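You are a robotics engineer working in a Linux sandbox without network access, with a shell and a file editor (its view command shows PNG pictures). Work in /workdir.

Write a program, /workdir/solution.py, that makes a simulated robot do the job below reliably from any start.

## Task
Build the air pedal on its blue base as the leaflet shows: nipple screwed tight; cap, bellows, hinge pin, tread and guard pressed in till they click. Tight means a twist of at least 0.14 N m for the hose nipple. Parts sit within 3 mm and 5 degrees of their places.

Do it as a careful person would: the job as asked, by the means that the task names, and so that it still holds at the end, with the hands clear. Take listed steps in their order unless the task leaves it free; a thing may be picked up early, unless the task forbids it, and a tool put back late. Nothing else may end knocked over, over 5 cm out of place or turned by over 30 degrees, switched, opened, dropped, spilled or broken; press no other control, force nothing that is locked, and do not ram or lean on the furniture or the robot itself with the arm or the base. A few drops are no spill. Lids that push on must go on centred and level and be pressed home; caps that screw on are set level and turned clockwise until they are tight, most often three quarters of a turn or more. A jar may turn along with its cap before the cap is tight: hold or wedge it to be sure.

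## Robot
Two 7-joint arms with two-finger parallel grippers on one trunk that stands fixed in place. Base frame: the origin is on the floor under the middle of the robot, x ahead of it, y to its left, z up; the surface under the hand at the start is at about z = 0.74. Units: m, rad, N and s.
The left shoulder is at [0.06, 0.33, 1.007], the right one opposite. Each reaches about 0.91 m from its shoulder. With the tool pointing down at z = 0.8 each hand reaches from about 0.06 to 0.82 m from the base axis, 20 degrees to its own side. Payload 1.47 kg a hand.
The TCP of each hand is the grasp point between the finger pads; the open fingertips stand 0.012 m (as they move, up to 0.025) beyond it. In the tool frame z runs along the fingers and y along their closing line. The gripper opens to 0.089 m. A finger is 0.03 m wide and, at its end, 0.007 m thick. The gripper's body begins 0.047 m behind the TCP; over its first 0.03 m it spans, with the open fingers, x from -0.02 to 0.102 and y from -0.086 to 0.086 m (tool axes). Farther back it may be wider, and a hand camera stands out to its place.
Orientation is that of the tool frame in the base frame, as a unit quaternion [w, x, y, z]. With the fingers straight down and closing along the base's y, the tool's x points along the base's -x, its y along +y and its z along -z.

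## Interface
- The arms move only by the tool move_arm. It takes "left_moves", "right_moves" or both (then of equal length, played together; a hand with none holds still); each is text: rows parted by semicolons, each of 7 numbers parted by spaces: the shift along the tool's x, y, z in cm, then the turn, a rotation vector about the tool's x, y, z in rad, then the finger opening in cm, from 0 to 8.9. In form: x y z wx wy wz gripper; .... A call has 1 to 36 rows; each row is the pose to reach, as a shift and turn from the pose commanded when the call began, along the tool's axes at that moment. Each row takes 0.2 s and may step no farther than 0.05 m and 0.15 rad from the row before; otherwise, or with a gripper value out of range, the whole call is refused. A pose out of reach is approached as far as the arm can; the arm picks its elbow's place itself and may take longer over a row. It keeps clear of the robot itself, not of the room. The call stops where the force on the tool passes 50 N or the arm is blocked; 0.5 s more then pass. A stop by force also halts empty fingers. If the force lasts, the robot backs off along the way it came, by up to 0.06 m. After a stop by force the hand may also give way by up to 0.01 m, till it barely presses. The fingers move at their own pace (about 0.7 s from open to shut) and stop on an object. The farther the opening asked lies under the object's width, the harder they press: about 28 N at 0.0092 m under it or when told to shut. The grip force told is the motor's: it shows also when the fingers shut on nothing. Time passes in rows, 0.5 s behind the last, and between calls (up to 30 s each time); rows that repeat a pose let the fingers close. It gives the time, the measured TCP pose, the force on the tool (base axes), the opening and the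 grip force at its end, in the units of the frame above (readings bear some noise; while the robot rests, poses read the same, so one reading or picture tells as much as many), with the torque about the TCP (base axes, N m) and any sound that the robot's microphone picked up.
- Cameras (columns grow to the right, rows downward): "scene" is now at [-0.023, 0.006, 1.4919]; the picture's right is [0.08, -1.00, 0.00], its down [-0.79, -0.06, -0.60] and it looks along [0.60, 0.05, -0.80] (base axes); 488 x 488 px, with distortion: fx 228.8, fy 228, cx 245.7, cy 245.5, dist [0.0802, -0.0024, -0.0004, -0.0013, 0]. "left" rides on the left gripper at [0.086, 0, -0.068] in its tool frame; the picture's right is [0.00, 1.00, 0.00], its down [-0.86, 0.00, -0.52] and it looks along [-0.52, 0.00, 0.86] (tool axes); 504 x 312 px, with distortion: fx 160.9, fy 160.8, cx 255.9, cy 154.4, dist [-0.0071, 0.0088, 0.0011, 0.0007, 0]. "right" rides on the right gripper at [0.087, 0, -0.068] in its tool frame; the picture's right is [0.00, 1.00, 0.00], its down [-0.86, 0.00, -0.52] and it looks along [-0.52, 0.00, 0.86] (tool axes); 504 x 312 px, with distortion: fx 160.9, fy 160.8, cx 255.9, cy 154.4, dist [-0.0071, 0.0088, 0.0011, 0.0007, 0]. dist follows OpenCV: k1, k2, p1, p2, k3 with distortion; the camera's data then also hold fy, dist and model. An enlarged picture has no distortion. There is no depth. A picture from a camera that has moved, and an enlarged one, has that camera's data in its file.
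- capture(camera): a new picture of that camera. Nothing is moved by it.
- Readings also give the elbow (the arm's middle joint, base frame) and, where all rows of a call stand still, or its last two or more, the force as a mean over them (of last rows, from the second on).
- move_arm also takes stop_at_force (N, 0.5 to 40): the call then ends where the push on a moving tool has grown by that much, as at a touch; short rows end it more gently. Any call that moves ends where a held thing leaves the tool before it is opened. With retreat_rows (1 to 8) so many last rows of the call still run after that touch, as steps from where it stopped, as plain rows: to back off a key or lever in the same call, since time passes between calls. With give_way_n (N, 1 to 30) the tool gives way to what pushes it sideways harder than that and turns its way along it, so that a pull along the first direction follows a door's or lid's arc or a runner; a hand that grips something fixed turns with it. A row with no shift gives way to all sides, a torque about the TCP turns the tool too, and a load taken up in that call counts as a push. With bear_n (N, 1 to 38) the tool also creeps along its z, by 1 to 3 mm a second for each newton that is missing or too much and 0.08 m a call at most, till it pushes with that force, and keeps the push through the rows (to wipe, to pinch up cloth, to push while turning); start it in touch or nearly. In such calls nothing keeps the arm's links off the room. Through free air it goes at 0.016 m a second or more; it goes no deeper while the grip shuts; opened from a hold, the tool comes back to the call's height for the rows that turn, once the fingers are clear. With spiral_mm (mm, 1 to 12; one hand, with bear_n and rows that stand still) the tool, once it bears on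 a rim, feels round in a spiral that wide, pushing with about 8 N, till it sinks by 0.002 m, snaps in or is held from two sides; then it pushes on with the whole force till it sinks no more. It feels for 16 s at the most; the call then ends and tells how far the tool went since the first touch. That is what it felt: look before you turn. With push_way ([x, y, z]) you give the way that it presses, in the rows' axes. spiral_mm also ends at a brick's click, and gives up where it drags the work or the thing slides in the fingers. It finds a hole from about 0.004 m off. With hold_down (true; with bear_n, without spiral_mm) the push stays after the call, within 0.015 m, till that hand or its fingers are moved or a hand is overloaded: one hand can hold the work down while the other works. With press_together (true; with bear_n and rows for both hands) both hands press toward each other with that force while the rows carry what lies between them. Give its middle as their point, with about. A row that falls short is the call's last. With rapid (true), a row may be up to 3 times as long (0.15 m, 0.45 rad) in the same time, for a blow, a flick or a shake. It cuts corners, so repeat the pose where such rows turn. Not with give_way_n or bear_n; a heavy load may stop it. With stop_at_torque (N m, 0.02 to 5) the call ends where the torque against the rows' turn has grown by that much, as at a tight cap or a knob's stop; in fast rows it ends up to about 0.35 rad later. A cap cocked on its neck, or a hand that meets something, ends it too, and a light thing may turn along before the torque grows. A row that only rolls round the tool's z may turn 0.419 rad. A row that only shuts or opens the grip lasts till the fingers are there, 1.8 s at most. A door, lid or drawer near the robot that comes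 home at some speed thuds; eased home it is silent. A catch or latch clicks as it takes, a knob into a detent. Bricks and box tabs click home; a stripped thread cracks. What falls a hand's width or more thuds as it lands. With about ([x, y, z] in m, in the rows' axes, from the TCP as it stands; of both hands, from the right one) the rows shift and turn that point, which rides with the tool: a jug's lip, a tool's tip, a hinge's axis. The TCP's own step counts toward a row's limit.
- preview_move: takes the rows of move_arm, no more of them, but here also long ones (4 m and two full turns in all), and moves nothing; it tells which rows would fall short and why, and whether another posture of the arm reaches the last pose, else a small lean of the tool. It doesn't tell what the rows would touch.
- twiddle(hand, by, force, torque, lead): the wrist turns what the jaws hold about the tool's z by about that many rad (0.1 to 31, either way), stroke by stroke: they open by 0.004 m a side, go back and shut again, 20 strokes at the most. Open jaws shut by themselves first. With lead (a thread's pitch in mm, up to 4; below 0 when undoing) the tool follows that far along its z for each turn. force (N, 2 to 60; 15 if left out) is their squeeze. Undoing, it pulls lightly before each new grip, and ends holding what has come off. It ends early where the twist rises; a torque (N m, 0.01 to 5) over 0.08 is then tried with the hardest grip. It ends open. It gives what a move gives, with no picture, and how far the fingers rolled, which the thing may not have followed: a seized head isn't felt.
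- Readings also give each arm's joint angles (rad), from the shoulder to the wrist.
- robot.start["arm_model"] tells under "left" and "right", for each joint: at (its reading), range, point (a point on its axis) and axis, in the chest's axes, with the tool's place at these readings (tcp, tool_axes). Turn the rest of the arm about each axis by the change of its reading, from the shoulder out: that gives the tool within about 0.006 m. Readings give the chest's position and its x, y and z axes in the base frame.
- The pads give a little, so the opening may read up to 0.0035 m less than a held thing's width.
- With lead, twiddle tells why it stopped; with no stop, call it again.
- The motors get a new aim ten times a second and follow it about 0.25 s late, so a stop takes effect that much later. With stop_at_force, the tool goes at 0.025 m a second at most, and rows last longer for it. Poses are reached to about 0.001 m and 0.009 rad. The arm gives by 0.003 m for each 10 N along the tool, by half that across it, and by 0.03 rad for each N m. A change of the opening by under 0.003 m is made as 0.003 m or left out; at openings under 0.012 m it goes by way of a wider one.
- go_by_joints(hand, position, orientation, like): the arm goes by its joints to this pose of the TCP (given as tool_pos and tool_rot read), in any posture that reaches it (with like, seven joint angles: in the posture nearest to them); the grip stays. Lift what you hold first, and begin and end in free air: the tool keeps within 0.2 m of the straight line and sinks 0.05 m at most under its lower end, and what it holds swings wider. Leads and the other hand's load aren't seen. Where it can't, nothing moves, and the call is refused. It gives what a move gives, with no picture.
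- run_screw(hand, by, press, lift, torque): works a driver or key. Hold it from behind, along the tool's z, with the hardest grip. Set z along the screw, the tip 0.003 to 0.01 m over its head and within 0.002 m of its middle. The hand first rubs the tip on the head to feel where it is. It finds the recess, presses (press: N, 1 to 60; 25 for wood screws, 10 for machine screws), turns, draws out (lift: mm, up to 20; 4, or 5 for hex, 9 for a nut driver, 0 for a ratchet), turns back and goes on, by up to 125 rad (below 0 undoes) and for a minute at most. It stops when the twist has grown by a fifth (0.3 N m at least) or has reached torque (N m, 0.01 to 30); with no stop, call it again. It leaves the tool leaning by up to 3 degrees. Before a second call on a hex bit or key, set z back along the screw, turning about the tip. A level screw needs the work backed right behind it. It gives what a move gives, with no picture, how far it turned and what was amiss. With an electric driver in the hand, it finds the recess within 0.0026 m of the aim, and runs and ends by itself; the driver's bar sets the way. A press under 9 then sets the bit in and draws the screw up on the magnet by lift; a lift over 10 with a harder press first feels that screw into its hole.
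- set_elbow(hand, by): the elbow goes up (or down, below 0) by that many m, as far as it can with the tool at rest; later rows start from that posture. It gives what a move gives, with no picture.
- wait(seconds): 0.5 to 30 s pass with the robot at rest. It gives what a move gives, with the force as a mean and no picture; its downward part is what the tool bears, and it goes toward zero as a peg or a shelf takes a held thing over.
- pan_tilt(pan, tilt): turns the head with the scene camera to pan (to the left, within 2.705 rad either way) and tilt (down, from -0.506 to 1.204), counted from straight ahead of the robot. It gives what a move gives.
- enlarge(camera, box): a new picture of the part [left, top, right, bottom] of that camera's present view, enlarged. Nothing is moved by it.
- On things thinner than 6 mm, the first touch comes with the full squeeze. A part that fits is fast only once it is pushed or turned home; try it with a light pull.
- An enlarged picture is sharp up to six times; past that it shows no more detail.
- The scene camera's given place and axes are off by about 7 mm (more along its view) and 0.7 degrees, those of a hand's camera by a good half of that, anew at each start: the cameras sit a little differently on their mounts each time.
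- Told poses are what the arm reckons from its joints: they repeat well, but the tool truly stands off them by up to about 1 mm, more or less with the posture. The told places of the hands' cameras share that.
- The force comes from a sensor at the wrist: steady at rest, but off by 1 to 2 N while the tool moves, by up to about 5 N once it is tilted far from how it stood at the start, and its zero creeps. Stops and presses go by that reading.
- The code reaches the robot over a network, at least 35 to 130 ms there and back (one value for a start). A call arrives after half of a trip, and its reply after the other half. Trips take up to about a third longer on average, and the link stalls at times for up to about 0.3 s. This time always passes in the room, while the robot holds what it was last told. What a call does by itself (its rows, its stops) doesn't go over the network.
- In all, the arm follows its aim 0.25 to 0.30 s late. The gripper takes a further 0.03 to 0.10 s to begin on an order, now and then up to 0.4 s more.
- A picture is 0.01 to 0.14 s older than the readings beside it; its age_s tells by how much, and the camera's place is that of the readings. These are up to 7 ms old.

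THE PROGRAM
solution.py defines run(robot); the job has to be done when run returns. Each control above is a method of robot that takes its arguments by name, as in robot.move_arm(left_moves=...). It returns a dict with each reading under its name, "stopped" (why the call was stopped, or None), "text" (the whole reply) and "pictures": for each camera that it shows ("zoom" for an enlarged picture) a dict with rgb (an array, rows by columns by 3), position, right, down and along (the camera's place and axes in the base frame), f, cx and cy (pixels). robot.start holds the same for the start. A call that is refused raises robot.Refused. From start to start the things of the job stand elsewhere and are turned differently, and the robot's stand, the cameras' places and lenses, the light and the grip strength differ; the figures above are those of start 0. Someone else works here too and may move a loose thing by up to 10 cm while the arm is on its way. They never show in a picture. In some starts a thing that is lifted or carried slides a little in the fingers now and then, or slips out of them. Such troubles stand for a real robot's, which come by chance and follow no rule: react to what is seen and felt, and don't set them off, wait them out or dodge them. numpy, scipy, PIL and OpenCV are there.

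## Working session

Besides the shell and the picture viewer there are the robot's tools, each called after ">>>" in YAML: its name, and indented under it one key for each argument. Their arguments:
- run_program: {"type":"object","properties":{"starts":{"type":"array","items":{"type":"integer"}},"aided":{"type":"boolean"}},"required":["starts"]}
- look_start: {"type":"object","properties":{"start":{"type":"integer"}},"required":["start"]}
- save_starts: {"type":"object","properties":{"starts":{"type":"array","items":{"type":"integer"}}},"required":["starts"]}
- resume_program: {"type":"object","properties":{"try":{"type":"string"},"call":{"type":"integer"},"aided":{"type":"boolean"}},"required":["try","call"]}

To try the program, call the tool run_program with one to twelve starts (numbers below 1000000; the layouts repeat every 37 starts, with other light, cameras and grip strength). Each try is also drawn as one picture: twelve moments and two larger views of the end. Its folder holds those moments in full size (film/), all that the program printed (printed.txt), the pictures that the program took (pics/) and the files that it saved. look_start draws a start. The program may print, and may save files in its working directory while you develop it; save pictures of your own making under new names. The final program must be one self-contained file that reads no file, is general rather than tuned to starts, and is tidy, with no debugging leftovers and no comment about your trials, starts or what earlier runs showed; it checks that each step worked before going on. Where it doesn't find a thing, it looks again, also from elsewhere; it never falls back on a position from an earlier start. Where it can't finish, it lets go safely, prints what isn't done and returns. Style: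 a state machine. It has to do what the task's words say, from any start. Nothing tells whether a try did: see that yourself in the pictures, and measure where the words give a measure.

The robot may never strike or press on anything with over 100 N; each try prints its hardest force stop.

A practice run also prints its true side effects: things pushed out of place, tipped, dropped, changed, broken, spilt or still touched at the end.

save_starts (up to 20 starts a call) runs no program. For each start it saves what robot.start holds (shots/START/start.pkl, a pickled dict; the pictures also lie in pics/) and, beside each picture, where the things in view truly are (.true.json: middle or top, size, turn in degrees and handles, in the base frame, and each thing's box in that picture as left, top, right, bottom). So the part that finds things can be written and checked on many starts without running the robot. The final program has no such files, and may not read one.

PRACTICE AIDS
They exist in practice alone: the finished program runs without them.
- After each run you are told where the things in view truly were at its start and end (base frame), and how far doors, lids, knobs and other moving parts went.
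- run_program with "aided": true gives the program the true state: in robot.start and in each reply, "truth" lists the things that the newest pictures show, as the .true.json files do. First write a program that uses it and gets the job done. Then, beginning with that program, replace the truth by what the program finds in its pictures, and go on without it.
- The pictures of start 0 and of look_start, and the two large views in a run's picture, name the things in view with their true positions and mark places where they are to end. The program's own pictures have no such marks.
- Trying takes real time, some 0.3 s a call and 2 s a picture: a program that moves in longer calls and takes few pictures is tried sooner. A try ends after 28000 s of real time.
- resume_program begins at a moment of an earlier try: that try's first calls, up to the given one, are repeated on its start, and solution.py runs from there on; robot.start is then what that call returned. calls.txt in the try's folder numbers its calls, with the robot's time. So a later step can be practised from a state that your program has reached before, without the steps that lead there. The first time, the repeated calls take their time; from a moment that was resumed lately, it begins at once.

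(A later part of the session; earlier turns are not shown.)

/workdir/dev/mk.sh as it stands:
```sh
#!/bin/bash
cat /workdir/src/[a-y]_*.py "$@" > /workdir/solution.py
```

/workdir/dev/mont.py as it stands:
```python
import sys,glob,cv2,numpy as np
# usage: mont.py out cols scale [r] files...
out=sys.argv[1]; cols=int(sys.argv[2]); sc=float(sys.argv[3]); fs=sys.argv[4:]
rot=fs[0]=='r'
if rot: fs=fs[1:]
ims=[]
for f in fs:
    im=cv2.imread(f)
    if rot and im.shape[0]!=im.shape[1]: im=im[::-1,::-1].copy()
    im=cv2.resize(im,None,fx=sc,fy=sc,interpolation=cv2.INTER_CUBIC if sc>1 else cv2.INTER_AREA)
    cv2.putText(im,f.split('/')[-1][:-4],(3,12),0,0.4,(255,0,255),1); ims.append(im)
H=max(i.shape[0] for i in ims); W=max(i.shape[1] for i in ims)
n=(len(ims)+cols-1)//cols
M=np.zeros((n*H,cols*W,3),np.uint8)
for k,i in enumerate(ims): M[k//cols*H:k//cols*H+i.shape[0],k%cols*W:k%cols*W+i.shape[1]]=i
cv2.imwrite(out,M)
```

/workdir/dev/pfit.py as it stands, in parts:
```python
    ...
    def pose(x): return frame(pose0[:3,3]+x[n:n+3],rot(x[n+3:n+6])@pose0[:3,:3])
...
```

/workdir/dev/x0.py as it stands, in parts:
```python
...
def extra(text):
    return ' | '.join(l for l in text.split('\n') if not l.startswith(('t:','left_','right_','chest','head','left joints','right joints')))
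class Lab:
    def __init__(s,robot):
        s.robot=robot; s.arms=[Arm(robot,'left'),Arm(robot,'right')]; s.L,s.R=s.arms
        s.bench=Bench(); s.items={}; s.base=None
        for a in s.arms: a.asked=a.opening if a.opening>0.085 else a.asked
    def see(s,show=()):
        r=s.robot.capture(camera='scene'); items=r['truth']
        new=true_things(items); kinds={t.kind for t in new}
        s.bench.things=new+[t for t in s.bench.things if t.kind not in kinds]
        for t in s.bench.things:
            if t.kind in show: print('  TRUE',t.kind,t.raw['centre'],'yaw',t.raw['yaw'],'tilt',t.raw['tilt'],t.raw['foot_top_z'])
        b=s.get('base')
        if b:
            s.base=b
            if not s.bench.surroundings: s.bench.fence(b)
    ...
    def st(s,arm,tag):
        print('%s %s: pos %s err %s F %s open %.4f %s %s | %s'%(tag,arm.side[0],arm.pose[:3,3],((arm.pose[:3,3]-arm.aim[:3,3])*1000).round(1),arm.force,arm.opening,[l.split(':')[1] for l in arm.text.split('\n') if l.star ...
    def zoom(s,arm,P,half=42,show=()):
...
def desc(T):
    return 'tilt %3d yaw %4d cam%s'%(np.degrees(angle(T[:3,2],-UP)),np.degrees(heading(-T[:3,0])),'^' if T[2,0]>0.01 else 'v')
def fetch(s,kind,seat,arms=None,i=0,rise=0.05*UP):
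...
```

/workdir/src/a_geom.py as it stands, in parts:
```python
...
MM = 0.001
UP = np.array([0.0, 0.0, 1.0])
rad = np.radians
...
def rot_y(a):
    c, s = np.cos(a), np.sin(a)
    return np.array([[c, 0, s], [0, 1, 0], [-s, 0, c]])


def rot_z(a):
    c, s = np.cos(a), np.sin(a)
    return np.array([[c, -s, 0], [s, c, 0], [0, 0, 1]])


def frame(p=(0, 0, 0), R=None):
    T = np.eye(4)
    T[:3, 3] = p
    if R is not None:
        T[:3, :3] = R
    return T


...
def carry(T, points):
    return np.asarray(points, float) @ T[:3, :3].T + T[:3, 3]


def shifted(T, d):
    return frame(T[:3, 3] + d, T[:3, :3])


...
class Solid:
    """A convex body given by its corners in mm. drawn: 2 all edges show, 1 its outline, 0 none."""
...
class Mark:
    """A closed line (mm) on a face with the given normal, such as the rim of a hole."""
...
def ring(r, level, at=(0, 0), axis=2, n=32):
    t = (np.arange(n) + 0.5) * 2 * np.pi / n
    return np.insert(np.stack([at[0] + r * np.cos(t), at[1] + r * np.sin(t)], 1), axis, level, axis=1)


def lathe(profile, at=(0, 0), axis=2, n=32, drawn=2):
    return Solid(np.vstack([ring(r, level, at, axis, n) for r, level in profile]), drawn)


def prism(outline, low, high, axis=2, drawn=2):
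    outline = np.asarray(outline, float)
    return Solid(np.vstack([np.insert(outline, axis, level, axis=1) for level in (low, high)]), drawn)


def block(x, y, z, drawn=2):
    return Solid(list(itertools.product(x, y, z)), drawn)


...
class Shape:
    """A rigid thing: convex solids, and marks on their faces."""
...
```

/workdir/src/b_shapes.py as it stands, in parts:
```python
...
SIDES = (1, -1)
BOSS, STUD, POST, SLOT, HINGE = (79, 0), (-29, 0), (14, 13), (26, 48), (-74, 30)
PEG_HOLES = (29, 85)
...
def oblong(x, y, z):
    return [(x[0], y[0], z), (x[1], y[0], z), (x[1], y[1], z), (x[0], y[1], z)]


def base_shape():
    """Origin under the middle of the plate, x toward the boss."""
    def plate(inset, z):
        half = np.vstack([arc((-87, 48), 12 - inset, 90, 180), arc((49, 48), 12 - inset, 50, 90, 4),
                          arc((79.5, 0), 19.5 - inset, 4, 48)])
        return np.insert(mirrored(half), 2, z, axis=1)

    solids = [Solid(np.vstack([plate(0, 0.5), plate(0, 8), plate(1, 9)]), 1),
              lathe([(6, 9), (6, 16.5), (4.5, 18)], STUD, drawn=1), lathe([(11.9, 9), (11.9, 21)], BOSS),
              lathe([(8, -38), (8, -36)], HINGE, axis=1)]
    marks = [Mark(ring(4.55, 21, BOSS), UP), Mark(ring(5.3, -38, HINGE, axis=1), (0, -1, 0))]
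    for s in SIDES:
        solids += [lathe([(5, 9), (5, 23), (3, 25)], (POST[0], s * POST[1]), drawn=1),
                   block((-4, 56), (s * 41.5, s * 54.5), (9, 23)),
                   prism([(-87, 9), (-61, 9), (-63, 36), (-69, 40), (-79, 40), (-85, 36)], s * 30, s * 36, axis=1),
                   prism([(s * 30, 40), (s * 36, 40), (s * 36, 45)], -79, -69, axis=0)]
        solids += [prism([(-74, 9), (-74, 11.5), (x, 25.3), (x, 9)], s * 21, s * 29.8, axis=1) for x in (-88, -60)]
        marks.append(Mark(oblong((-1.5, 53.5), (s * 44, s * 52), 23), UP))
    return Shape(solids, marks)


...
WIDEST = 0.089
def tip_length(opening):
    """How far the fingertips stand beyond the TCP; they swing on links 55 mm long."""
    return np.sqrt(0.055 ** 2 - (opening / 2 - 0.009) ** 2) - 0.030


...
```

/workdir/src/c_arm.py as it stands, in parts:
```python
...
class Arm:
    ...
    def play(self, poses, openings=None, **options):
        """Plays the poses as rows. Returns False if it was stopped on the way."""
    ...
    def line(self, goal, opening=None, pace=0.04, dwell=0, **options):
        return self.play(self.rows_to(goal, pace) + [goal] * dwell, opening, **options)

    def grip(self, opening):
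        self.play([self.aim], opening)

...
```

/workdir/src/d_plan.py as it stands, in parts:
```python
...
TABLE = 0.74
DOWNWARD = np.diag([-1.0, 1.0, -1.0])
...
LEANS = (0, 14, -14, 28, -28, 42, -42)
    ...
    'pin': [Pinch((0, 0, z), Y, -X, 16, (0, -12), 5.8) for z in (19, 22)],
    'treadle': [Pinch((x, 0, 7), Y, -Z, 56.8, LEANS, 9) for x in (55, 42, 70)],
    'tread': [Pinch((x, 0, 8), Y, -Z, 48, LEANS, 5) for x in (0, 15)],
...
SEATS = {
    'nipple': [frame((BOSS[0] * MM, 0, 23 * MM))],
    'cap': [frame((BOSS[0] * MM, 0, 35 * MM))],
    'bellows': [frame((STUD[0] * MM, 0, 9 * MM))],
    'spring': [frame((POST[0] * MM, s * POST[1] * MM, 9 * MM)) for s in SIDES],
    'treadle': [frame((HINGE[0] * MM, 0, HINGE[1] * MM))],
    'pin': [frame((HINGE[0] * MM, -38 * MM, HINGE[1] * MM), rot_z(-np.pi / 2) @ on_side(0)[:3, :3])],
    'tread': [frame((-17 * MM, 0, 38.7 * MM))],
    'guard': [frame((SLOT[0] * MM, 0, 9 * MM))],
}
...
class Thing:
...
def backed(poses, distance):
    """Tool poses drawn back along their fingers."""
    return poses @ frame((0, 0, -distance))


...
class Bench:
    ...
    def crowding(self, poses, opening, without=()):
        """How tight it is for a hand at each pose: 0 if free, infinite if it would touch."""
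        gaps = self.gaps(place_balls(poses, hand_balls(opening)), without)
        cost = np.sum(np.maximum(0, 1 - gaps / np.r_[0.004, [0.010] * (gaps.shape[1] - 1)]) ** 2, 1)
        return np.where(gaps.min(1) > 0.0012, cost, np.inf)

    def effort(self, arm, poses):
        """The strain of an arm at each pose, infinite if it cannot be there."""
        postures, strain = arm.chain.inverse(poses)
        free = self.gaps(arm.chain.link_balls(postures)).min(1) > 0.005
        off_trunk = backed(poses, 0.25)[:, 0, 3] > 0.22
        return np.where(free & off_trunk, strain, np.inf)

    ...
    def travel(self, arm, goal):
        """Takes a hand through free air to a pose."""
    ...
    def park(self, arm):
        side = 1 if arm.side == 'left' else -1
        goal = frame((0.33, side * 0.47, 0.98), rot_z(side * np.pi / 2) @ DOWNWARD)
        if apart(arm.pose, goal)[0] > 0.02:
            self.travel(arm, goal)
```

View /tmp/m.png

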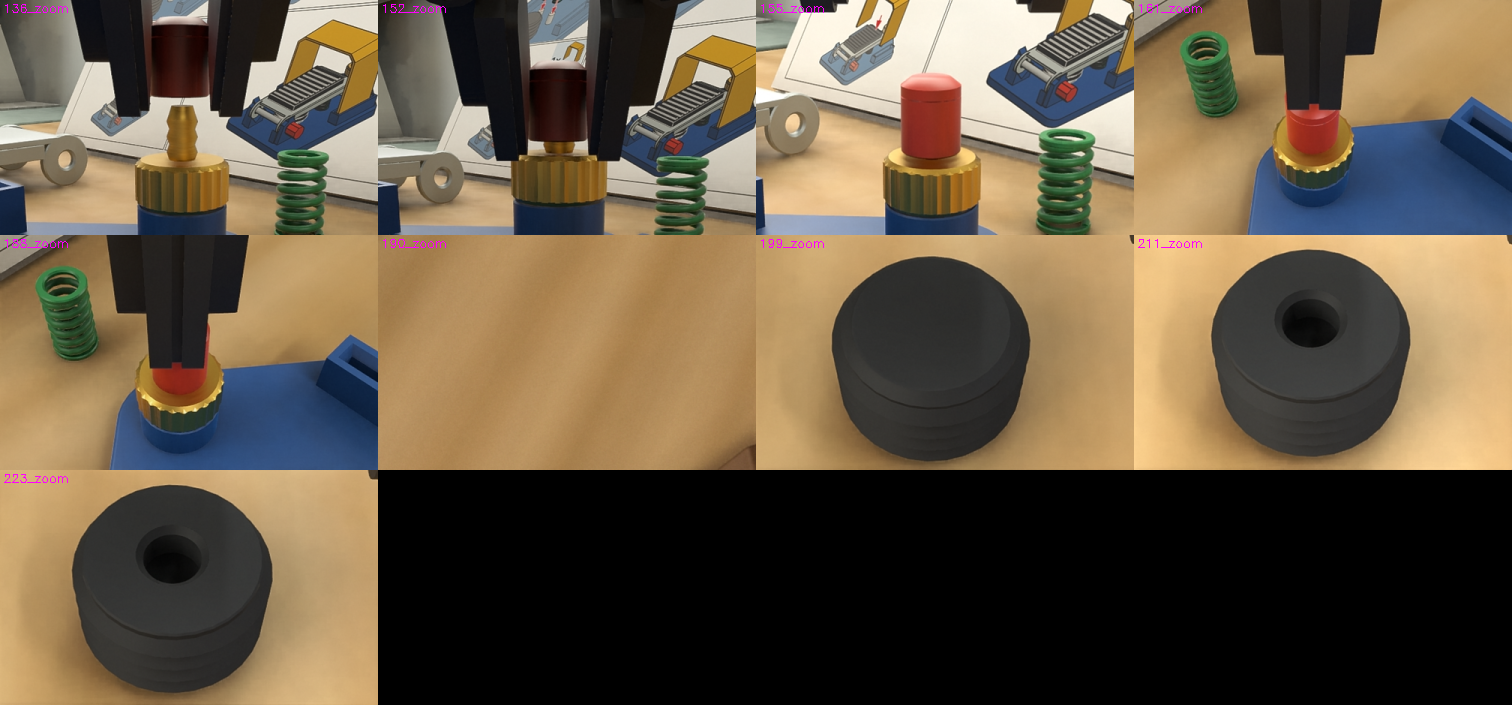

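```bash
cd /workdir; python3 - <<'E'
s=open('dev/x0.py').read()
s=s.replace("r=s.robot.capture(camera='scene'); items=r['truth']","items=s.robot.enlarge(camera='scene',box=[165,165,345,345])['truth']")
open('dev/x0.py','w').write(s)
E
bash dev/mk.sh dev/truthpose.py dev/x0.py dev/x5.py
cat > dev/show.sh <<'E'
#!/bin/bash
# show.sh run cols scale n
d=$(ls -d /workdir/runs/$1_* | head -1); cat $d/printed.txt | grep -v '^  File\|^    \|^$' | cut -c1-${W:-400} | head -${H:-70}
python3 /workdir/dev/mont.py /tmp/m.png $2 $3 r $(for f in $d/pics/*zoom.png; do python3 -c "import struct,sys;b=open('$f','rb').read(24);w,h=struct.unpack('>II',b[16:24]);print('$f' if w!=h or '$ALL' else '')"; done | grep . | tail -$4)
E
```

```text
(no output)
```

>>> resume_program:
  try: "023_start0"
  call: 160
  aided: true

```text
start 0: the program crashed; ended at 191 s after 1 calls; force stops 0; side effects: none; picture: runs/025_start0/film.png
truly, at the start (base frame, m): return spring middle [0.729, 0.003, 0.755], turned -79.0 degrees; return spring middle [0.673, -0.165, 0.755], turned -70.0 degrees; pedal treadle middle [0.663, 0.154, 0.753], turned 91.0 degrees; hose nipple middle [0.471, -0.1, 0.752], turned -156.0 degrees; dust cap middle [0.429, -0.05, 0.747], turned -69.0 degrees; air bellows middle [0.416, 0.058, 0.755], turned -24.0 degrees; hinge pin middle [0.51, -0.241, 0.757], turned -40.0 degrees; ribbed tread middle [0.389, 0.177, 0.746], turned 147.0 degrees; toe guard middle [0.661, 0.289, 0.765], turned -36.0 degrees; tread rest middle [0.54, 0.235, 0.748], turned -90.0 degrees; pedal base middle [0.594, 0.0, 0.763], turned -90.0 degrees; pedal parts board middle [0.54, -0.23, 0.75], turned -51.0 degrees; shaft cap middle [0.532, 0.464, 0.756], turned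 -90.0 degrees
truly, at the end (base frame, m): return spring middle [0.729, 0.003, 0.755], turned -79.0 degrees; return spring middle [0.673, -0.165, 0.755], turned -70.0 degrees; pedal treadle middle [0.663, 0.154, 0.753], turned 91.0 degrees; hose nipple middle [0.672, 0.005, 0.772], turned 111.0 degrees; dust cap middle [0.672, 0.005, 0.785], turned -137.0 degrees; air bellows middle [0.416, 0.058, 0.755], turned -24.0 degrees; hinge pin middle [0.51, -0.241, 0.757], turned -40.0 degrees; ribbed tread middle [0.389, 0.177, 0.746], turned 147.0 degrees; toe guard middle [0.661, 0.289, 0.765], turned -36.0 degrees; belt pulley middle [0.403, 0.505, 0.749], turned -90.0 degrees; carbon brush middle [0.47, 0.541, 0.756], turned -95.0 degrees; cooling fan middle [0.405, 0.6, 0.746], turned -90.0 degrees; bearing board middle [0.5, 0.545, 0.75], turned -90.0 degrees; shaft cap middle [0.532, 0.464, 0.756], turned -90.0 degrees; carbon brush middle [0.47, 0.614, 0.756], turned -85.0 degrees; shaft collar middle [0.532, 0.518, 0.756], turned -90.0 degrees
Traceback (most recent call last):
  File "solution.py", line 967, in run
    s.see(); seat=s.base.pose@SEATS['bellows'][0]
                  ^^^^^^^^^^^
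AttributeError: 'NoneType' object has no attribute 'pose'
```

```bash
cd /workdir; bash dev/show.sh 025 5 0.6 25
```

```text
Traceback (most recent call last):
AttributeError: 'NoneType' object has no attribute 'pose'Traceback (most recent call last):
  File "/workdir/dev/mont.py", line 12, in <module>
    H=max(i.shape[0] for i in ims); W=max(i.shape[1] for i in ims)
ValueError: max() iterable argument is empty
```

View /tmp/m.png

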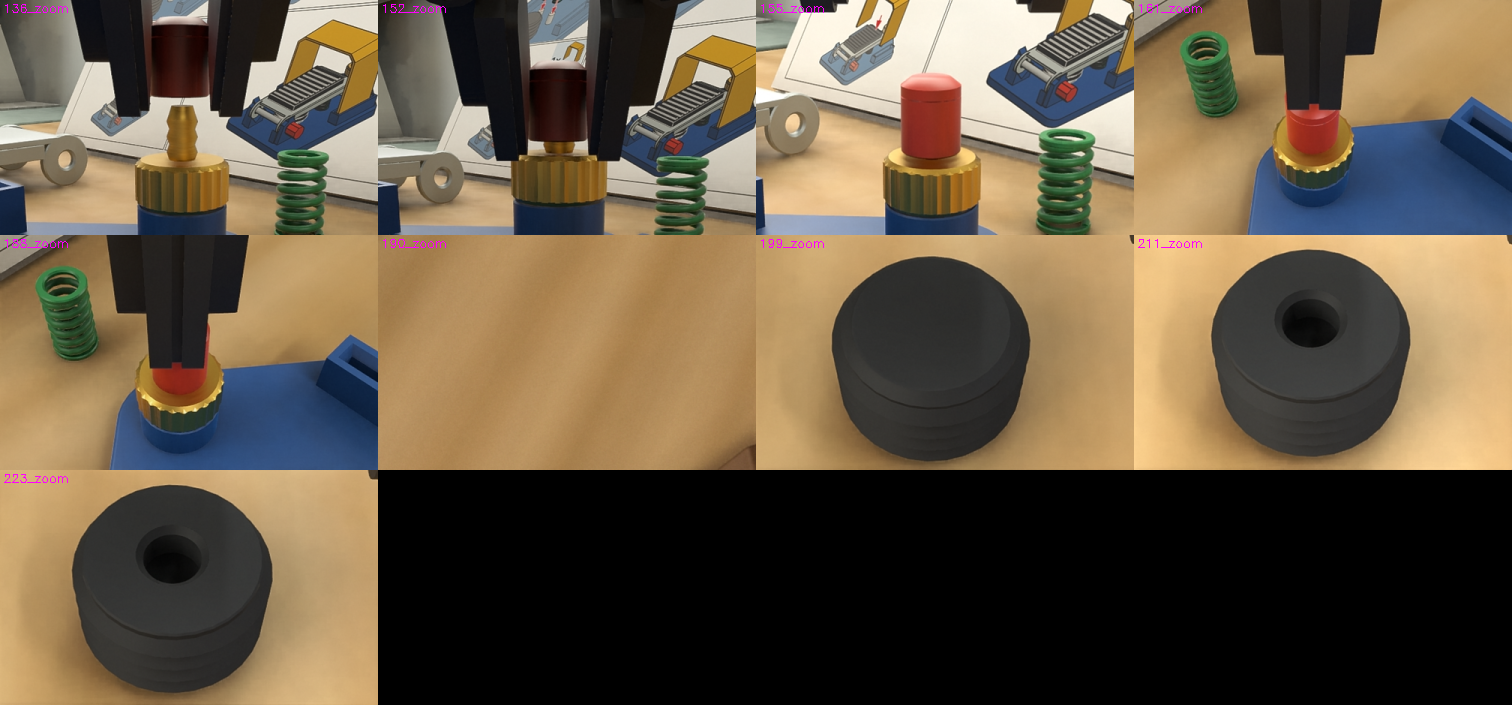

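```bash
cd /workdir; python3 - <<'E'
s=open('dev/x0.py').read()
s=s.replace("s.items={}; s.base=None","s.items={}; s.base=None; s.bench.things=[Thing('base',frame((0.593,0.0033,TABLE),rot_z(rad(1.2))))]")
s=s.replace("[165,165,345,345]","[150,150,350,350]")
open('dev/x0.py','w').write(s)
E
bash dev/mk.sh dev/truthpose.py dev/x0.py dev/x5.py
```

```text
(no output)
```

>>> resume_program:
  try: "023_start0"
  call: 160
  aided: true

```text
start 0: the program ran to its end; ended at 340 s after 131 calls; force stops 0; side effects: none; picture: runs/026_start0/film.png
truly, at the start (base frame, m): return spring middle [0.729, 0.003, 0.755], turned -79.0 degrees; return spring middle [0.673, -0.165, 0.755], turned -70.0 degrees; pedal treadle middle [0.663, 0.154, 0.753], turned 91.0 degrees; hose nipple middle [0.471, -0.1, 0.752], turned -156.0 degrees; dust cap middle [0.429, -0.05, 0.747], turned -69.0 degrees; air bellows middle [0.416, 0.058, 0.755], turned -24.0 degrees; hinge pin middle [0.51, -0.241, 0.757], turned -40.0 degrees; ribbed tread middle [0.389, 0.177, 0.746], turned 147.0 degrees; toe guard middle [0.661, 0.289, 0.765], turned -36.0 degrees; tread rest middle [0.54, 0.235, 0.748], turned -90.0 degrees; pedal base middle [0.594, 0.0, 0.763], turned -90.0 degrees; pedal parts board middle [0.54, -0.23, 0.75], turned -51.0 degrees; shaft cap middle [0.532, 0.464, 0.756], turned -90.0 degrees
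truly, at the end (base frame, m): return spring middle [0.607, 0.016, 0.766], turned -10.0 degrees; return spring middle [0.608, -0.01, 0.766], turned -92.0 degrees; pedal treadle middle [0.57, 0.003, 0.772], turned -89.0 degrees; hose nipple middle [0.672, 0.005, 0.772], turned 111.0 degrees; dust cap middle [0.672, 0.005, 0.785], turned -137.0 degrees; air bellows middle [0.564, 0.002, 0.766], turned -113.0 degrees; hinge pin middle [0.51, -0.241, 0.757], turned -40.0 degrees; ribbed tread middle [0.389, 0.177, 0.746], turned 147.0 degrees; toe guard middle [0.661, 0.289, 0.765], turned -36.0 degrees; pedal base middle [0.593, 0.003, 0.763], turned -89.0 degrees; pedal parts board middle [0.54, -0.23, 0.75], turned -51.0 degrees; belt pulley middle [0.403, 0.505, 0.749], turned -90.0 degrees; carbon brush middle [0.47, 0.541, 0.756], turned -95.0 degrees; cooling fan middle [0.405, 0.6, 0.746], turned -90.0 degrees; bearing board middle [0.5, 0.545, 0.75], turned -90.0 degrees; shaft cap middle [0.532, 0.464, 0.756], turned -90.0 degrees
.0 tilt 0 [0.74, 0.787]
plan spring left 2 0.4011143186043991 tilt  14 yaw  157 cam^ | tilt  14 yaw -133 cam^
down l: pos [0.7315 0.0019 0.7805] err [ 0.3 -0.2 -0.5] F [-0.2  0.7  0.4] open 0.0352 [' 0.1']  | 
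grip l: pos [0.7308 0.0016 0.7814] err [-0.4 -0.5  0.4] F [0.1 0.4 2.3] open 0.0166 [' 16.8']  | 
lift l: pos [0.7315 0.0023 0.8407] err [ 0.3  0.2 -0.3] F [0.  0.6 0.1] open 0.0166 [' 16.9']  | 
  TRUE spring [0.729, 0.003, 0.814] yaw -79.0 tilt 0 [0.799, 0.829]
  TRUE spring [0.673, -0.165, 0.755] yaw -70.0 tilt 0 [0.74, 0.77]
curve 2.3:0.0(0) 4.2:0.1(0) 6.5:0.1(0) 7.8:-0.1(0) 9.9:0.2(0) 12.0:0.3(0) 13.3:0.0(0) 15.7:0.3(0) 16.2:2.7(1) 16.2:4.7(1)
  TRUE spring [0.607, 0.016, 0.766] yaw -10.0 tilt 0 [0.751, 0.781]
  TRUE spring [0.673, -0.165, 0.755] yaw -70.0 tilt 0 [0.74, 0.77]
  TRUE base [0.593, 0.003, 0.763] yaw -89.0 tilt 0 [0.74, 0.787]
plan spring left 4 0.9936586017830425 tilt  28 yaw  135 cam^ | tilt  28 yaw  113 cam^
down l: pos [ 0.6736 -0.1656  0.7825] err [-0.2  0.2  0.4] F [0.4 0.8 0.7] open 0.0344 [' 0.1']  | 
grip l: pos [ 0.6737 -0.1655  0.7824] err [-0.1  0.3  0.3] F [0.1 0.6 0.9] open 0.0166 [' 16.5']  | 
lift l: pos [ 0.6733 -0.1655  0.8422] err [-0.5  0.3  0.1] F [0.1 0.5 0.8] open 0.0166 [' 16.2']  | 
  TRUE spring [0.607, 0.016, 0.766] yaw -10.0 tilt 0 [0.751, 0.781]
  TRUE spring [0.673, -0.165, 0.815] yaw -70.0 tilt 0 [0.8, 0.83]
curve 2.4:0.0(0) 4.6:-0.4(0) 6.5:-0.4(0) 7.4:-0.1(0) 9.3:-0.2(0) 11.7:-0.1(0) 14.1:0.0(0) 16.1:-0.1(0) 16.6:2.5(0) 16.5:4.7(2)
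  TRUE spring [0.607, 0.016, 0.766] yaw -10.0 tilt 0 [0.751, 0.781]
  TRUE spring [0.608, -0.01, 0.766] yaw -92.0 tilt 0 [0.751, 0.781]
  TRUE base [0.593, 0.003, 0.763] yaw -89.0 tilt 0 [0.74, 0.787]
plan treadle left 0 0.18667336552776903 tilt   0 yaw -179 camv | tilt   0 yaw    1 camv
down l: pos [0.6592 0.154  0.773 ] err [0.2 0.1 0.5] F [-0.3 -0.2  0.3] open 0.0744 [' 0.1']  | 
grip l: pos [0.6588 0.1542 0.7727] err [-0.2  0.3  0.2] F [-0.1  0.2 -0.4] open 0.0581 [' 27.9']  | 
lift l: pos [0.6589 0.1548 0.8325] err [-0.1  0.9  0. ] F [-0.3 -0.3 -1.1] open 0.0581 [' 28.0']  | 
  TRUE treadle [0.664, 0.155, 0.813] yaw 91.0 tilt 0 [0.8, 0.826]
curve 2.0:0.3(0) 4.1:0.3(0) 4.8:1.2(1) 7.7:0.1(1) 9.5:0.9(1) 12.5:0.0(0) 13.3:0.4(1) 15.3:1.0(1) 17.3:1.0(1) 17.5:3.5(0) 17.8:6.8(1)
  TRUE treadle [0.57, 0.003, 0.772] yaw -89.0 tilt 1 [0.758, 0.786]
  TRUE treadle [0.57, 0.003, 0.772] yaw -89.0 tilt 0 [0.759, 0.785]
  TRUE base [0.593, 0.003, 0.763] yaw -89.0 tilt 0 [0.74, 0.787]
```

```bash
cd /workdir; bash dev/show.sh 026 5 0.6 25
```

```text
plan bellows left 0 0.06773862265499087 tilt   0 yaw  -90 camv | tilt   0 yaw -178 camv
down l: pos [0.4155 0.0582 0.7696] err [-0.5  0.2 -0.3] F [-0.3 -0.2 -0.2] open 0.0622 [' 0.1']  | 
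grip l: pos [0.4157 0.058  0.7703] err [-0.3  0.   0.4] F [0.4 0.1 1.1] open 0.0385 [' 3.7']  | 
lift l: pos [0.4157 0.0581 0.8297] err [-0.3  0.1 -0.2] F [ 0.  -0.1 -0.4] open 0.0385 [' 3.8']  | 
  TRUE bellows [0.416, 0.058, 0.814] yaw -24.0 tilt 0 [0.799, 0.829]
  TRUE bellows [0.563, 0.003, 0.776] yaw -113.0 tilt 1 [0.761, 0.791]
curve 0.9:-0.3(0) 2.2:0.2(0) 3.3:0.1(0) 4.2:0.1(0) 4.2:0.2(1) 4.4:2.0(0) 7.2:-0.2(2) 7.5:1.1(2) 8.7:0.8(2) 8.8:1.8(2) 8.9:4.0(1) 9.2:6.1(1)
  TRUE bellows [0.564, 0.002, 0.767] yaw -113.0 tilt 1 [0.752, 0.782]
  TRUE base [0.593, 0.003, 0.763] yaw -89.0 tilt 0 [0.74, 0.787]
  TRUE bellows [0.564, 0.002, 0.767] yaw -113.0 tilt 0 [0.752, 0.781]
  TRUE base [0.593, 0.003, 0.763] yaw -89.0 tilt 0 [0.74, 0.787]
bear 6 l: pos [0.5642 0.0023 0.8065] err [0. 0. 0.] F [-2.8  1.6  5.3] open 0.0118 [' 0.0']  | 
bear 10 l: pos [0.5643 0.0023 0.8064] err [0. 0. 0.] F [-4.6  2.8 10.2] open 0.0118 [' 0.2']  | 
bear 14 l: pos [0.5644 0.0022 0.8063] err [0. 0. 0.] F [-6.7  4.  13.9] open 0.0118 [' 0.0']  | 
bear 18 l: pos [0.5646 0.0024 0.8052] err [0. 0. 0.] F [-8.4  5.6 17.2] open 0.0118 [' 0.7']  | heard: snap
  TRUE bellows [0.564, 0.002, 0.766] yaw -113.0 tilt 0 [0.751, 0.78]
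  TRUE base [0.593, 0.003, 0.763] yaw -89.0 tilt 0 [0.74, 0.787]
plan spring left 2 0.4011143186043991 tilt  14 yaw  157 cam^ | tilt  14 yaw -133 cam^
down l: pos [0.7315 0.0019 0.7805] err [ 0.3 -0.2 -0.5] F [-0.2  0.7  0.4] open 0.0352 [' 0.1']  | 
grip l: pos [0.7308 0.0016 0.7814] err [-0.4 -0.5  0.4] F [0.1 0.4 2.3] open 0.0166 [' 16.8']  | 
lift l: pos [0.7315 0.0023 0.8407] err [ 0.3  0.2 -0.3] F [0.  0.6 0.1] open 0.0166 [' 16.9']  | 
  TRUE spring [0.729, 0.003, 0.814] yaw -79.0 tilt 0 [0.799, 0.829]
  TRUE spring [0.673, -0.165, 0.755] yaw -70.0 tilt 0 [0.74, 0.77]
curve 2.3:0.0(0) 4.2:0.1(0) 6.5:0.1(0) 7.8:-0.1(0) 9.9:0.2(0) 12.0:0.3(0) 13.3:0.0(0) 15.7:0.3(0) 16.2:2.7(1) 16.2:4.7(1)
  TRUE spring [0.607, 0.016, 0.766] yaw -10.0 tilt 0 [0.751, 0.781]
  TRUE spring [0.673, -0.165, 0.755] yaw -70.0 tilt 0 [0.74, 0.77]
  TRUE base [0.593, 0.003, 0.763] yaw -89.0 tilt 0 [0.74, 0.787]
plan spring left 4 0.9936586017830425 tilt  28 yaw  135 cam^ | tilt  28 yaw  113 cam^
down l: pos [ 0.6736 -0.1656  0.7825] err [-0.2  0.2  0.4] F [0.4 0.8 0.7] open 0.0344 [' 0.1']  | 
grip l: pos [ 0.6737 -0.1655  0.7824] err [-0.1  0.3  0.3] F [0.1 0.6 0.9] open 0.0166 [' 16.5']  | 
lift l: pos [ 0.6733 -0.1655  0.8422] err [-0.5  0.3  0.1] F [0.1 0.5 0.8] open 0.0166 [' 16.2']  | 
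  TRUE spring [0.607, 0.016, 0.766] yaw -10.0 tilt 0 [0.751, 0.781]
  TRUE spring [0.673, -0.165, 0.815] yaw -70.0 tilt 0 [0.8, 0.83]
curve 2.4:0.0(0) 4.6:-0.4(0) 6.5:-0.4(0) 7.4:-0.1(0) 9.3:-0.2(0) 11.7:-0.1(0) 14.1:0.0(0) 16.1:-0.1(0) 16.6:2.5(0) 16.5:4.7(2)
  TRUE spring [0.607, 0.016, 0.766] yaw -10.0 tilt 0 [0.751, 0.781]
  TRUE spring [0.608, -0.01, 0.766] yaw -92.0 tilt 0 [0.751, 0.781]
  TRUE base [0.593, 0.003, 0.763] yaw -89.0 tilt 0 [0.74, 0.787]
plan treadle left 0 0.18667336552776903 tilt   0 yaw -179 camv | tilt   0 yaw    1 camv
down l: pos [0.6592 0.154  0.773 ] err [0.2 0.1 0.5] F [-0.3 -0.2  0.3] open 0.0744 [' 0.1']  | 
grip l: pos [0.6588 0.1542 0.7727] err [-0.2  0.3  0.2] F [-0.1  0.2 -0.4] open 0.0581 [' 27.9']  | 
lift l: pos [0.6589 0.1548 0.8325] err [-0.1  0.9  0. ] F [-0.3 -0.3 -1.1] open 0.0581 [' 28.0']  | 
  TRUE treadle [0.664, 0.155, 0.813] yaw 91.0 tilt 0 [0.8, 0.826]
curve 2.0:0.3(0) 4.1:0.3(0) 4.8:1.2(1) 7.7:0.1(1) 9.5:0.9(1) 12.5:0.0(0) 13.3:0.4(1) 15.3:1.0(1) 17.3:1.0(1) 17.5:3.5(0) 17.8:6.8(1)
  TRUE treadle [0.57, 0.003, 0.772] yaw -89.0 tilt 1 [0.758, 0.786]
  TRUE treadle [0.57, 0.003, 0.772] yaw -89.0 tilt 0 [0.759, 0.785]
  TRUE base [0.593, 0.003, 0.763] yaw -89.0 tilt 0 [0.74, 0.787]
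```

View /tmp/m.png

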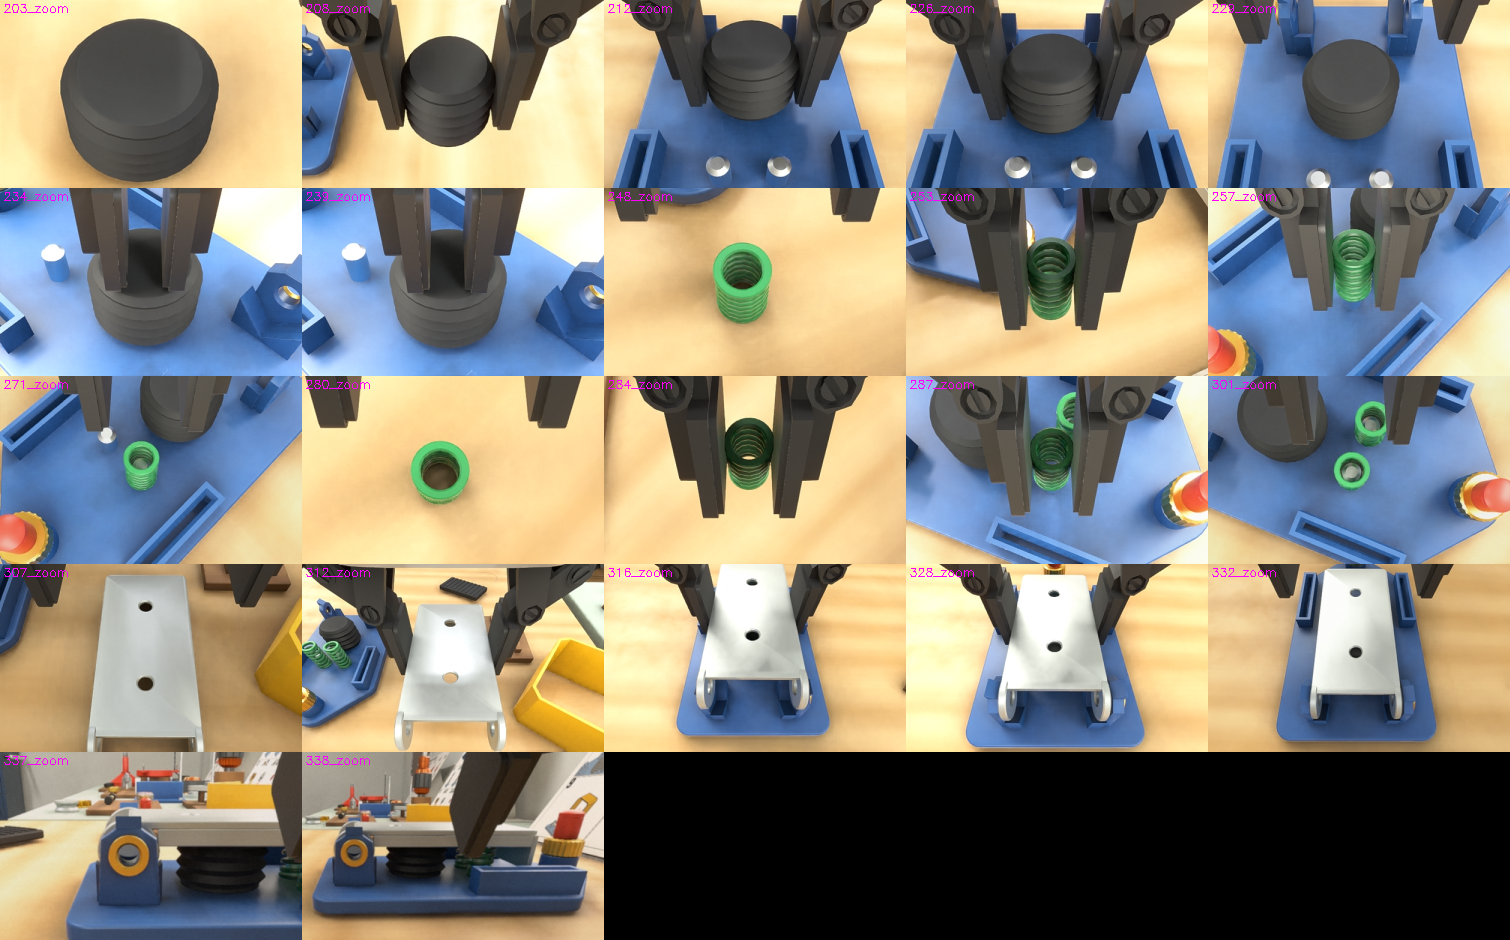

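```bash
cd /workdir; tail -8 runs/026_start0/calls.txt
```

```text
284 332.2 s move_arm
285 332.2 s enlarge
286 334.4 s go_by_joints
287 336.9 s go_by_joints
288 339.3 s go_by_joints
289 340.3 s move_arm
290 340.3 s enlarge
291 340.4 s enlarge
```

```bash
cd /workdir; python3 - <<'E'
s=open('src/b_shapes.py').read()
a=s.index("    solids = [Solid(np.vstack([plate(0, 0.5)"); b=s.index("    return Shape(solids, marks)")
s=s[:a]+'''    solids = [Solid(np.vstack([plate(0, 2), plate(0, 10), plate(1, 11)]), 1),
              lathe([(6, 11), (6, 18.5), (4.5, 20)], STUD, drawn=1), lathe([(11.9, 11), (11.9, 23)], BOSS),
              lathe([(8, -38), (8, -36)], HINGE, axis=1)]
    marks = [Mark(ring(4.55, 23, BOSS), UP), Mark(ring(5.3, -38, HINGE, axis=1), (0, -1, 0))]
    for s in SIDES:
        solids += [lathe([(5, 11), (5, 25), (3, 27)], (POST[0], s * POST[1]), drawn=1),
                   block((-4, 56), (s * 41.5, s * 54.5), (11, 25)),
                   prism([(-87, 11), (-61, 11), (-63, 38), (-69, 42), (-79, 42), (-85, 38)], s * 30, s * 36, axis=1),
                   prism([(s * 30, 42), (s * 36, 42), (s * 36, 47)], -79, -69, axis=0)]
        solids += [prism([(-74, 11), (-74, 13.5), (x, 27.3), (x, 11)], s * 21, s * 29.8, axis=1) for x in (-88, -60)]
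        marks.append(Mark(oblong((-1.5, 53.5), (s * 44, s * 52), 25), UP))
'''+s[b:]
s=s.replace("(26, 48), (-74, 30)","(26, 48), (-74, 32)")
open('src/b_shapes.py','w').write(s)
s=open('src/d_plan.py').read()
s=s.replace("(STUD[0] * MM, 0, 9 * MM)","(STUD[0] * MM, 0, 11 * MM)").replace("s * POST[1] * MM, 9 * MM","s * POST[1] * MM, 11 * MM").replace("(SLOT[0] * MM, 0, 9 * MM)","(SLOT[0] * MM, 0, 11 * MM)").replace("38.7 * MM","41 * MM").replace("-Z, 56.8, LEANS","-Z, 58, LEANS")
open('src/d_plan.py','w').write(s)
s=open('dev/x0.py').read()
s+='''
def push(s,arm,way,limit,step=0.002,n=25,f0=None):
    f0=arm.force.copy() if f0 is None else f0; out=[]; p0=arm.pose[:3,3].copy(); side=np.zeros(3); a0=arm.aim[:3,3].copy(); goal=arm.aim
    for k in range(n):
        goal=shifted(goal,way*step+0.00015*side); arm.play([goal]); arm.aim=arm.aim if arm.stopped else goal; f=arm.force-f0; al=-f@way; side=f+al*way
        out.append('%.1f:%.1f(%.0f)%s'%((arm.pose[:3,3]-p0)@way*1000,al,np.linalg.norm(side),extra(arm.text)))
        if al>limit or arm.stopped or 'snap' in arm.text: break
    print('push',' '.join(out),'aim moved',((arm.aim[:3,3]-a0)*1000).round(1),'q',arm.joints)
'''
open('dev/x0.py','w').write(s)
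E
cat > dev/x6.py <<'E'
def run(robot):
    s=Lab(robot); b=s.bench; s.L.asked=0.07; s.R.asked=WIDEST; L,R=s.L,s.R
    b.park(R); s.see(); B=s.base.pose; seat=B@SEATS['pin'][0]; y=B[:3,1]
    arm,t,w,place=fetch(s,'pin',seat,[R],rise=-0.085*y); s.zoom(arm,carry(arm.pose,[0,0,0.018]),160,['pin'])
    b.travel(R,shifted(place,-0.095*y+0.05*UP)); R.line(shifted(place,-0.083*y),dwell=2); s.zoom(R,carry(seat,[0,0,0]),84)
    s.zoom(None,carry(seat,[0,0,0]),41)
    Rl=B[:3,:3]@rot_z(rad(90))@rot_y(rad(20))@DOWNWARD
    if Rl[1,2]>0: Rl=B[:3,:3]@rot_z(rad(90))@rot_y(rad(-20))@DOWNWARD
    cands=[Rl,Rl@rot_z(np.pi)]; T=[]
    for Rr in cands:
        corner=np.array([14.5*MM*np.sign(-Rr[:,0]@y),0,tip_length(0.011)])
        T.append(frame(carry(B,np.array([-74,37,28])*MM)-Rr@corner,Rr))
    e=b.effort(L,np.array(T)); print(e,[desc(x) for x in T],b.crowding(np.array(T),0.011,[s.base])); T=T[int(e.argmin())]
    L.grip(0.011); b.travel(L,shifted(T,0.02*y+0.04*UP)); L.line(shifted(T,0.006*y),dwell=1); L.line(T,dwell=2,pace=0.002); s.st(L,'brace'); s.zoom(L,carry(B,np.array([-74,37,28])*MM),84)
    f0=R.force.copy(); push(s,R,y,5,0.002,45); s.st(R,'in'); s.zoom(R,carry(seat,[0,0,0]),84,['pin','base','treadle'])
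    if 'snap' not in R.text: push(s,R,y,32,0.0015,25,f0)
    s.zoom(R,carry(seat,[0,0,0]),84,['pin','base','treadle']); s.zoom(L,carry(B,np.array([-74,37,28])*MM),84)
    R.line(frame(R.pose[:3,3],R.aim[:3,:3])); R.grip(w+0.012); R.load=None; R.line(backed(R.aim,0.06),dwell=1); s.zoom(R,carry(seat,[0,0,0]),84,['pin','base','treadle'])
    L.line(shifted(L.aim,0.01*y)); L.line(shifted(L.aim,0.05*UP)); b.park(R); b.park(L); s.see(['pin','base','tread','guard'])
E
bash dev/mk.sh dev/truthpose.py dev/x0.py dev/x6.py
```

```text
(no output)
```

>>> resume_program:
  try: "026_start0"
  call: 291
  aided: true

```text
start 0: the program crashed; ended at 356 s after 14 calls; force stops 0; side effects: fp pin is still touched; picture: runs/027_start0/film.png
truly, at the start (base frame, m): return spring middle [0.729, 0.003, 0.755], turned -79.0 degrees; return spring middle [0.673, -0.165, 0.755], turned -70.0 degrees; pedal treadle middle [0.663, 0.154, 0.753], turned 91.0 degrees; hose nipple middle [0.471, -0.1, 0.752], turned -156.0 degrees; dust cap middle [0.429, -0.05, 0.747], turned -69.0 degrees; air bellows middle [0.416, 0.058, 0.755], turned -24.0 degrees; hinge pin middle [0.51, -0.241, 0.757], turned -40.0 degrees; ribbed tread middle [0.389, 0.177, 0.746], turned 147.0 degrees; toe guard middle [0.661, 0.289, 0.765], turned -36.0 degrees; tread rest middle [0.54, 0.235, 0.748], turned -90.0 degrees; pedal base middle [0.594, 0.0, 0.763], turned -90.0 degrees; pedal parts board middle [0.54, -0.23, 0.75], turned -51.0 degrees; shaft cap middle [0.532, 0.464, 0.756], turned -90.0 degrees
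truly, at the end (base frame, m): pedal treadle middle [0.57, 0.003, 0.772], turned -89.0 degrees; dust cap middle [0.672, 0.005, 0.785], turned -137.0 degrees; hinge pin middle [0.521, -0.087, 0.772], turned 12.0 degrees; ribbed tread middle [0.389, 0.177, 0.746], turned 147.0 degrees; toe guard middle [0.661, 0.289, 0.765], turned -36.0 degrees; pedal parts board middle [0.54, -0.23, 0.75], turned -51.0 degrees; pedal base middle [0.593, 0.003, 0.763], turned -89.0 degrees; belt pulley middle [0.403, 0.505, 0.749], turned -90.0 degrees; carbon brush middle [0.47, 0.541, 0.756], turned -95.0 degrees; cooling fan middle [0.405, 0.6, 0.746], turned -90.0 degrees; bearing board middle [0.5, 0.545, 0.75], turned -90.0 degrees; shaft cap middle [0.532, 0.464, 0.756], turned -90.0 degrees; carbon brush middle [0.47, 0.614, 0.756], turned -85.0 degrees; shaft collar middle [0.532, 0.518, 0.756], turned -90.0 degrees; ball bearing middle [0.532, 0.572, 0.759], turned -90.0 degrees; ball bearing middle [0.532, 0.626, 0.759], turned -90.0 degrees
plan pin right 5 0.09375715238713205 tilt   0 yaw  -40 camv | tilt   0 yaw  -88 camv
down r: pos [ 0.5506 -0.2747  0.7763] err [-0.   0.4  0.1] F [0.3 0.3 0.8] open 0.0337 [' 0.1']  | 
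grip r: pos [ 0.5504 -0.2747  0.7761] err [-0.2  0.4 -0.1] F [0.2 0.2 0.9] open 0.0159 [' 27.6']  | 
lift r: pos [ 0.5504 -0.275   0.8366] err [-0.2  0.1  0.4] F [ 0.3 -0.2  0.2] open 0.0159 [' 28.1']  | 
  TRUE pin [0.509, -0.24, 0.818] yaw -102.0 tilt 90 [0.81, 0.826]
Traceback (most recent call last):
  File "solution.py", line 978, in run
    s.zoom(None,carry(seat,[0,0,0]),41)
    ~~~~~~^^^^^^^^^^^^^^^^^^^^^^^^^^^^^
  File "solution.py", line 921, in zoom
    cam='scene'; v=View(s.robot.start['pictures']['scene']); v.dist=s.robot.start['pictures']['scene'].get('dist'); u=v.project(np.array(P))+0.5; hw=hh=half; W=H=488
                        ~~~~~~~~~~~~~~~~~~~~~~~~~^^^^^^^^^
KeyError: 'scene'
```

```bash
cd /workdir; W=900 H=12 bash dev/show.sh 027 4 0.75 9; tail -3 runs/027_start0/calls.txt
```

```text
plan pin right 5 0.09375715238713205 tilt   0 yaw  -40 camv | tilt   0 yaw  -88 camv
down r: pos [ 0.5506 -0.2747  0.7763] err [-0.   0.4  0.1] F [0.3 0.3 0.8] open 0.0337 [' 0.1']  | 
grip r: pos [ 0.5504 -0.2747  0.7761] err [-0.2  0.4 -0.1] F [0.2 0.2 0.9] open 0.0159 [' 27.6']  | 
lift r: pos [ 0.5504 -0.275   0.8366] err [-0.2  0.1  0.4] F [ 0.3 -0.2  0.2] open 0.0159 [' 28.1']  | 
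  TRUE pin [0.509, -0.24, 0.818] yaw -102.0 tilt 90 [0.81, 0.826]
Traceback (most recent call last):
KeyError: 'scene'
303 354.8 s go_by_joints
304 356.2 s move_arm
305 356.3 s enlarge
```

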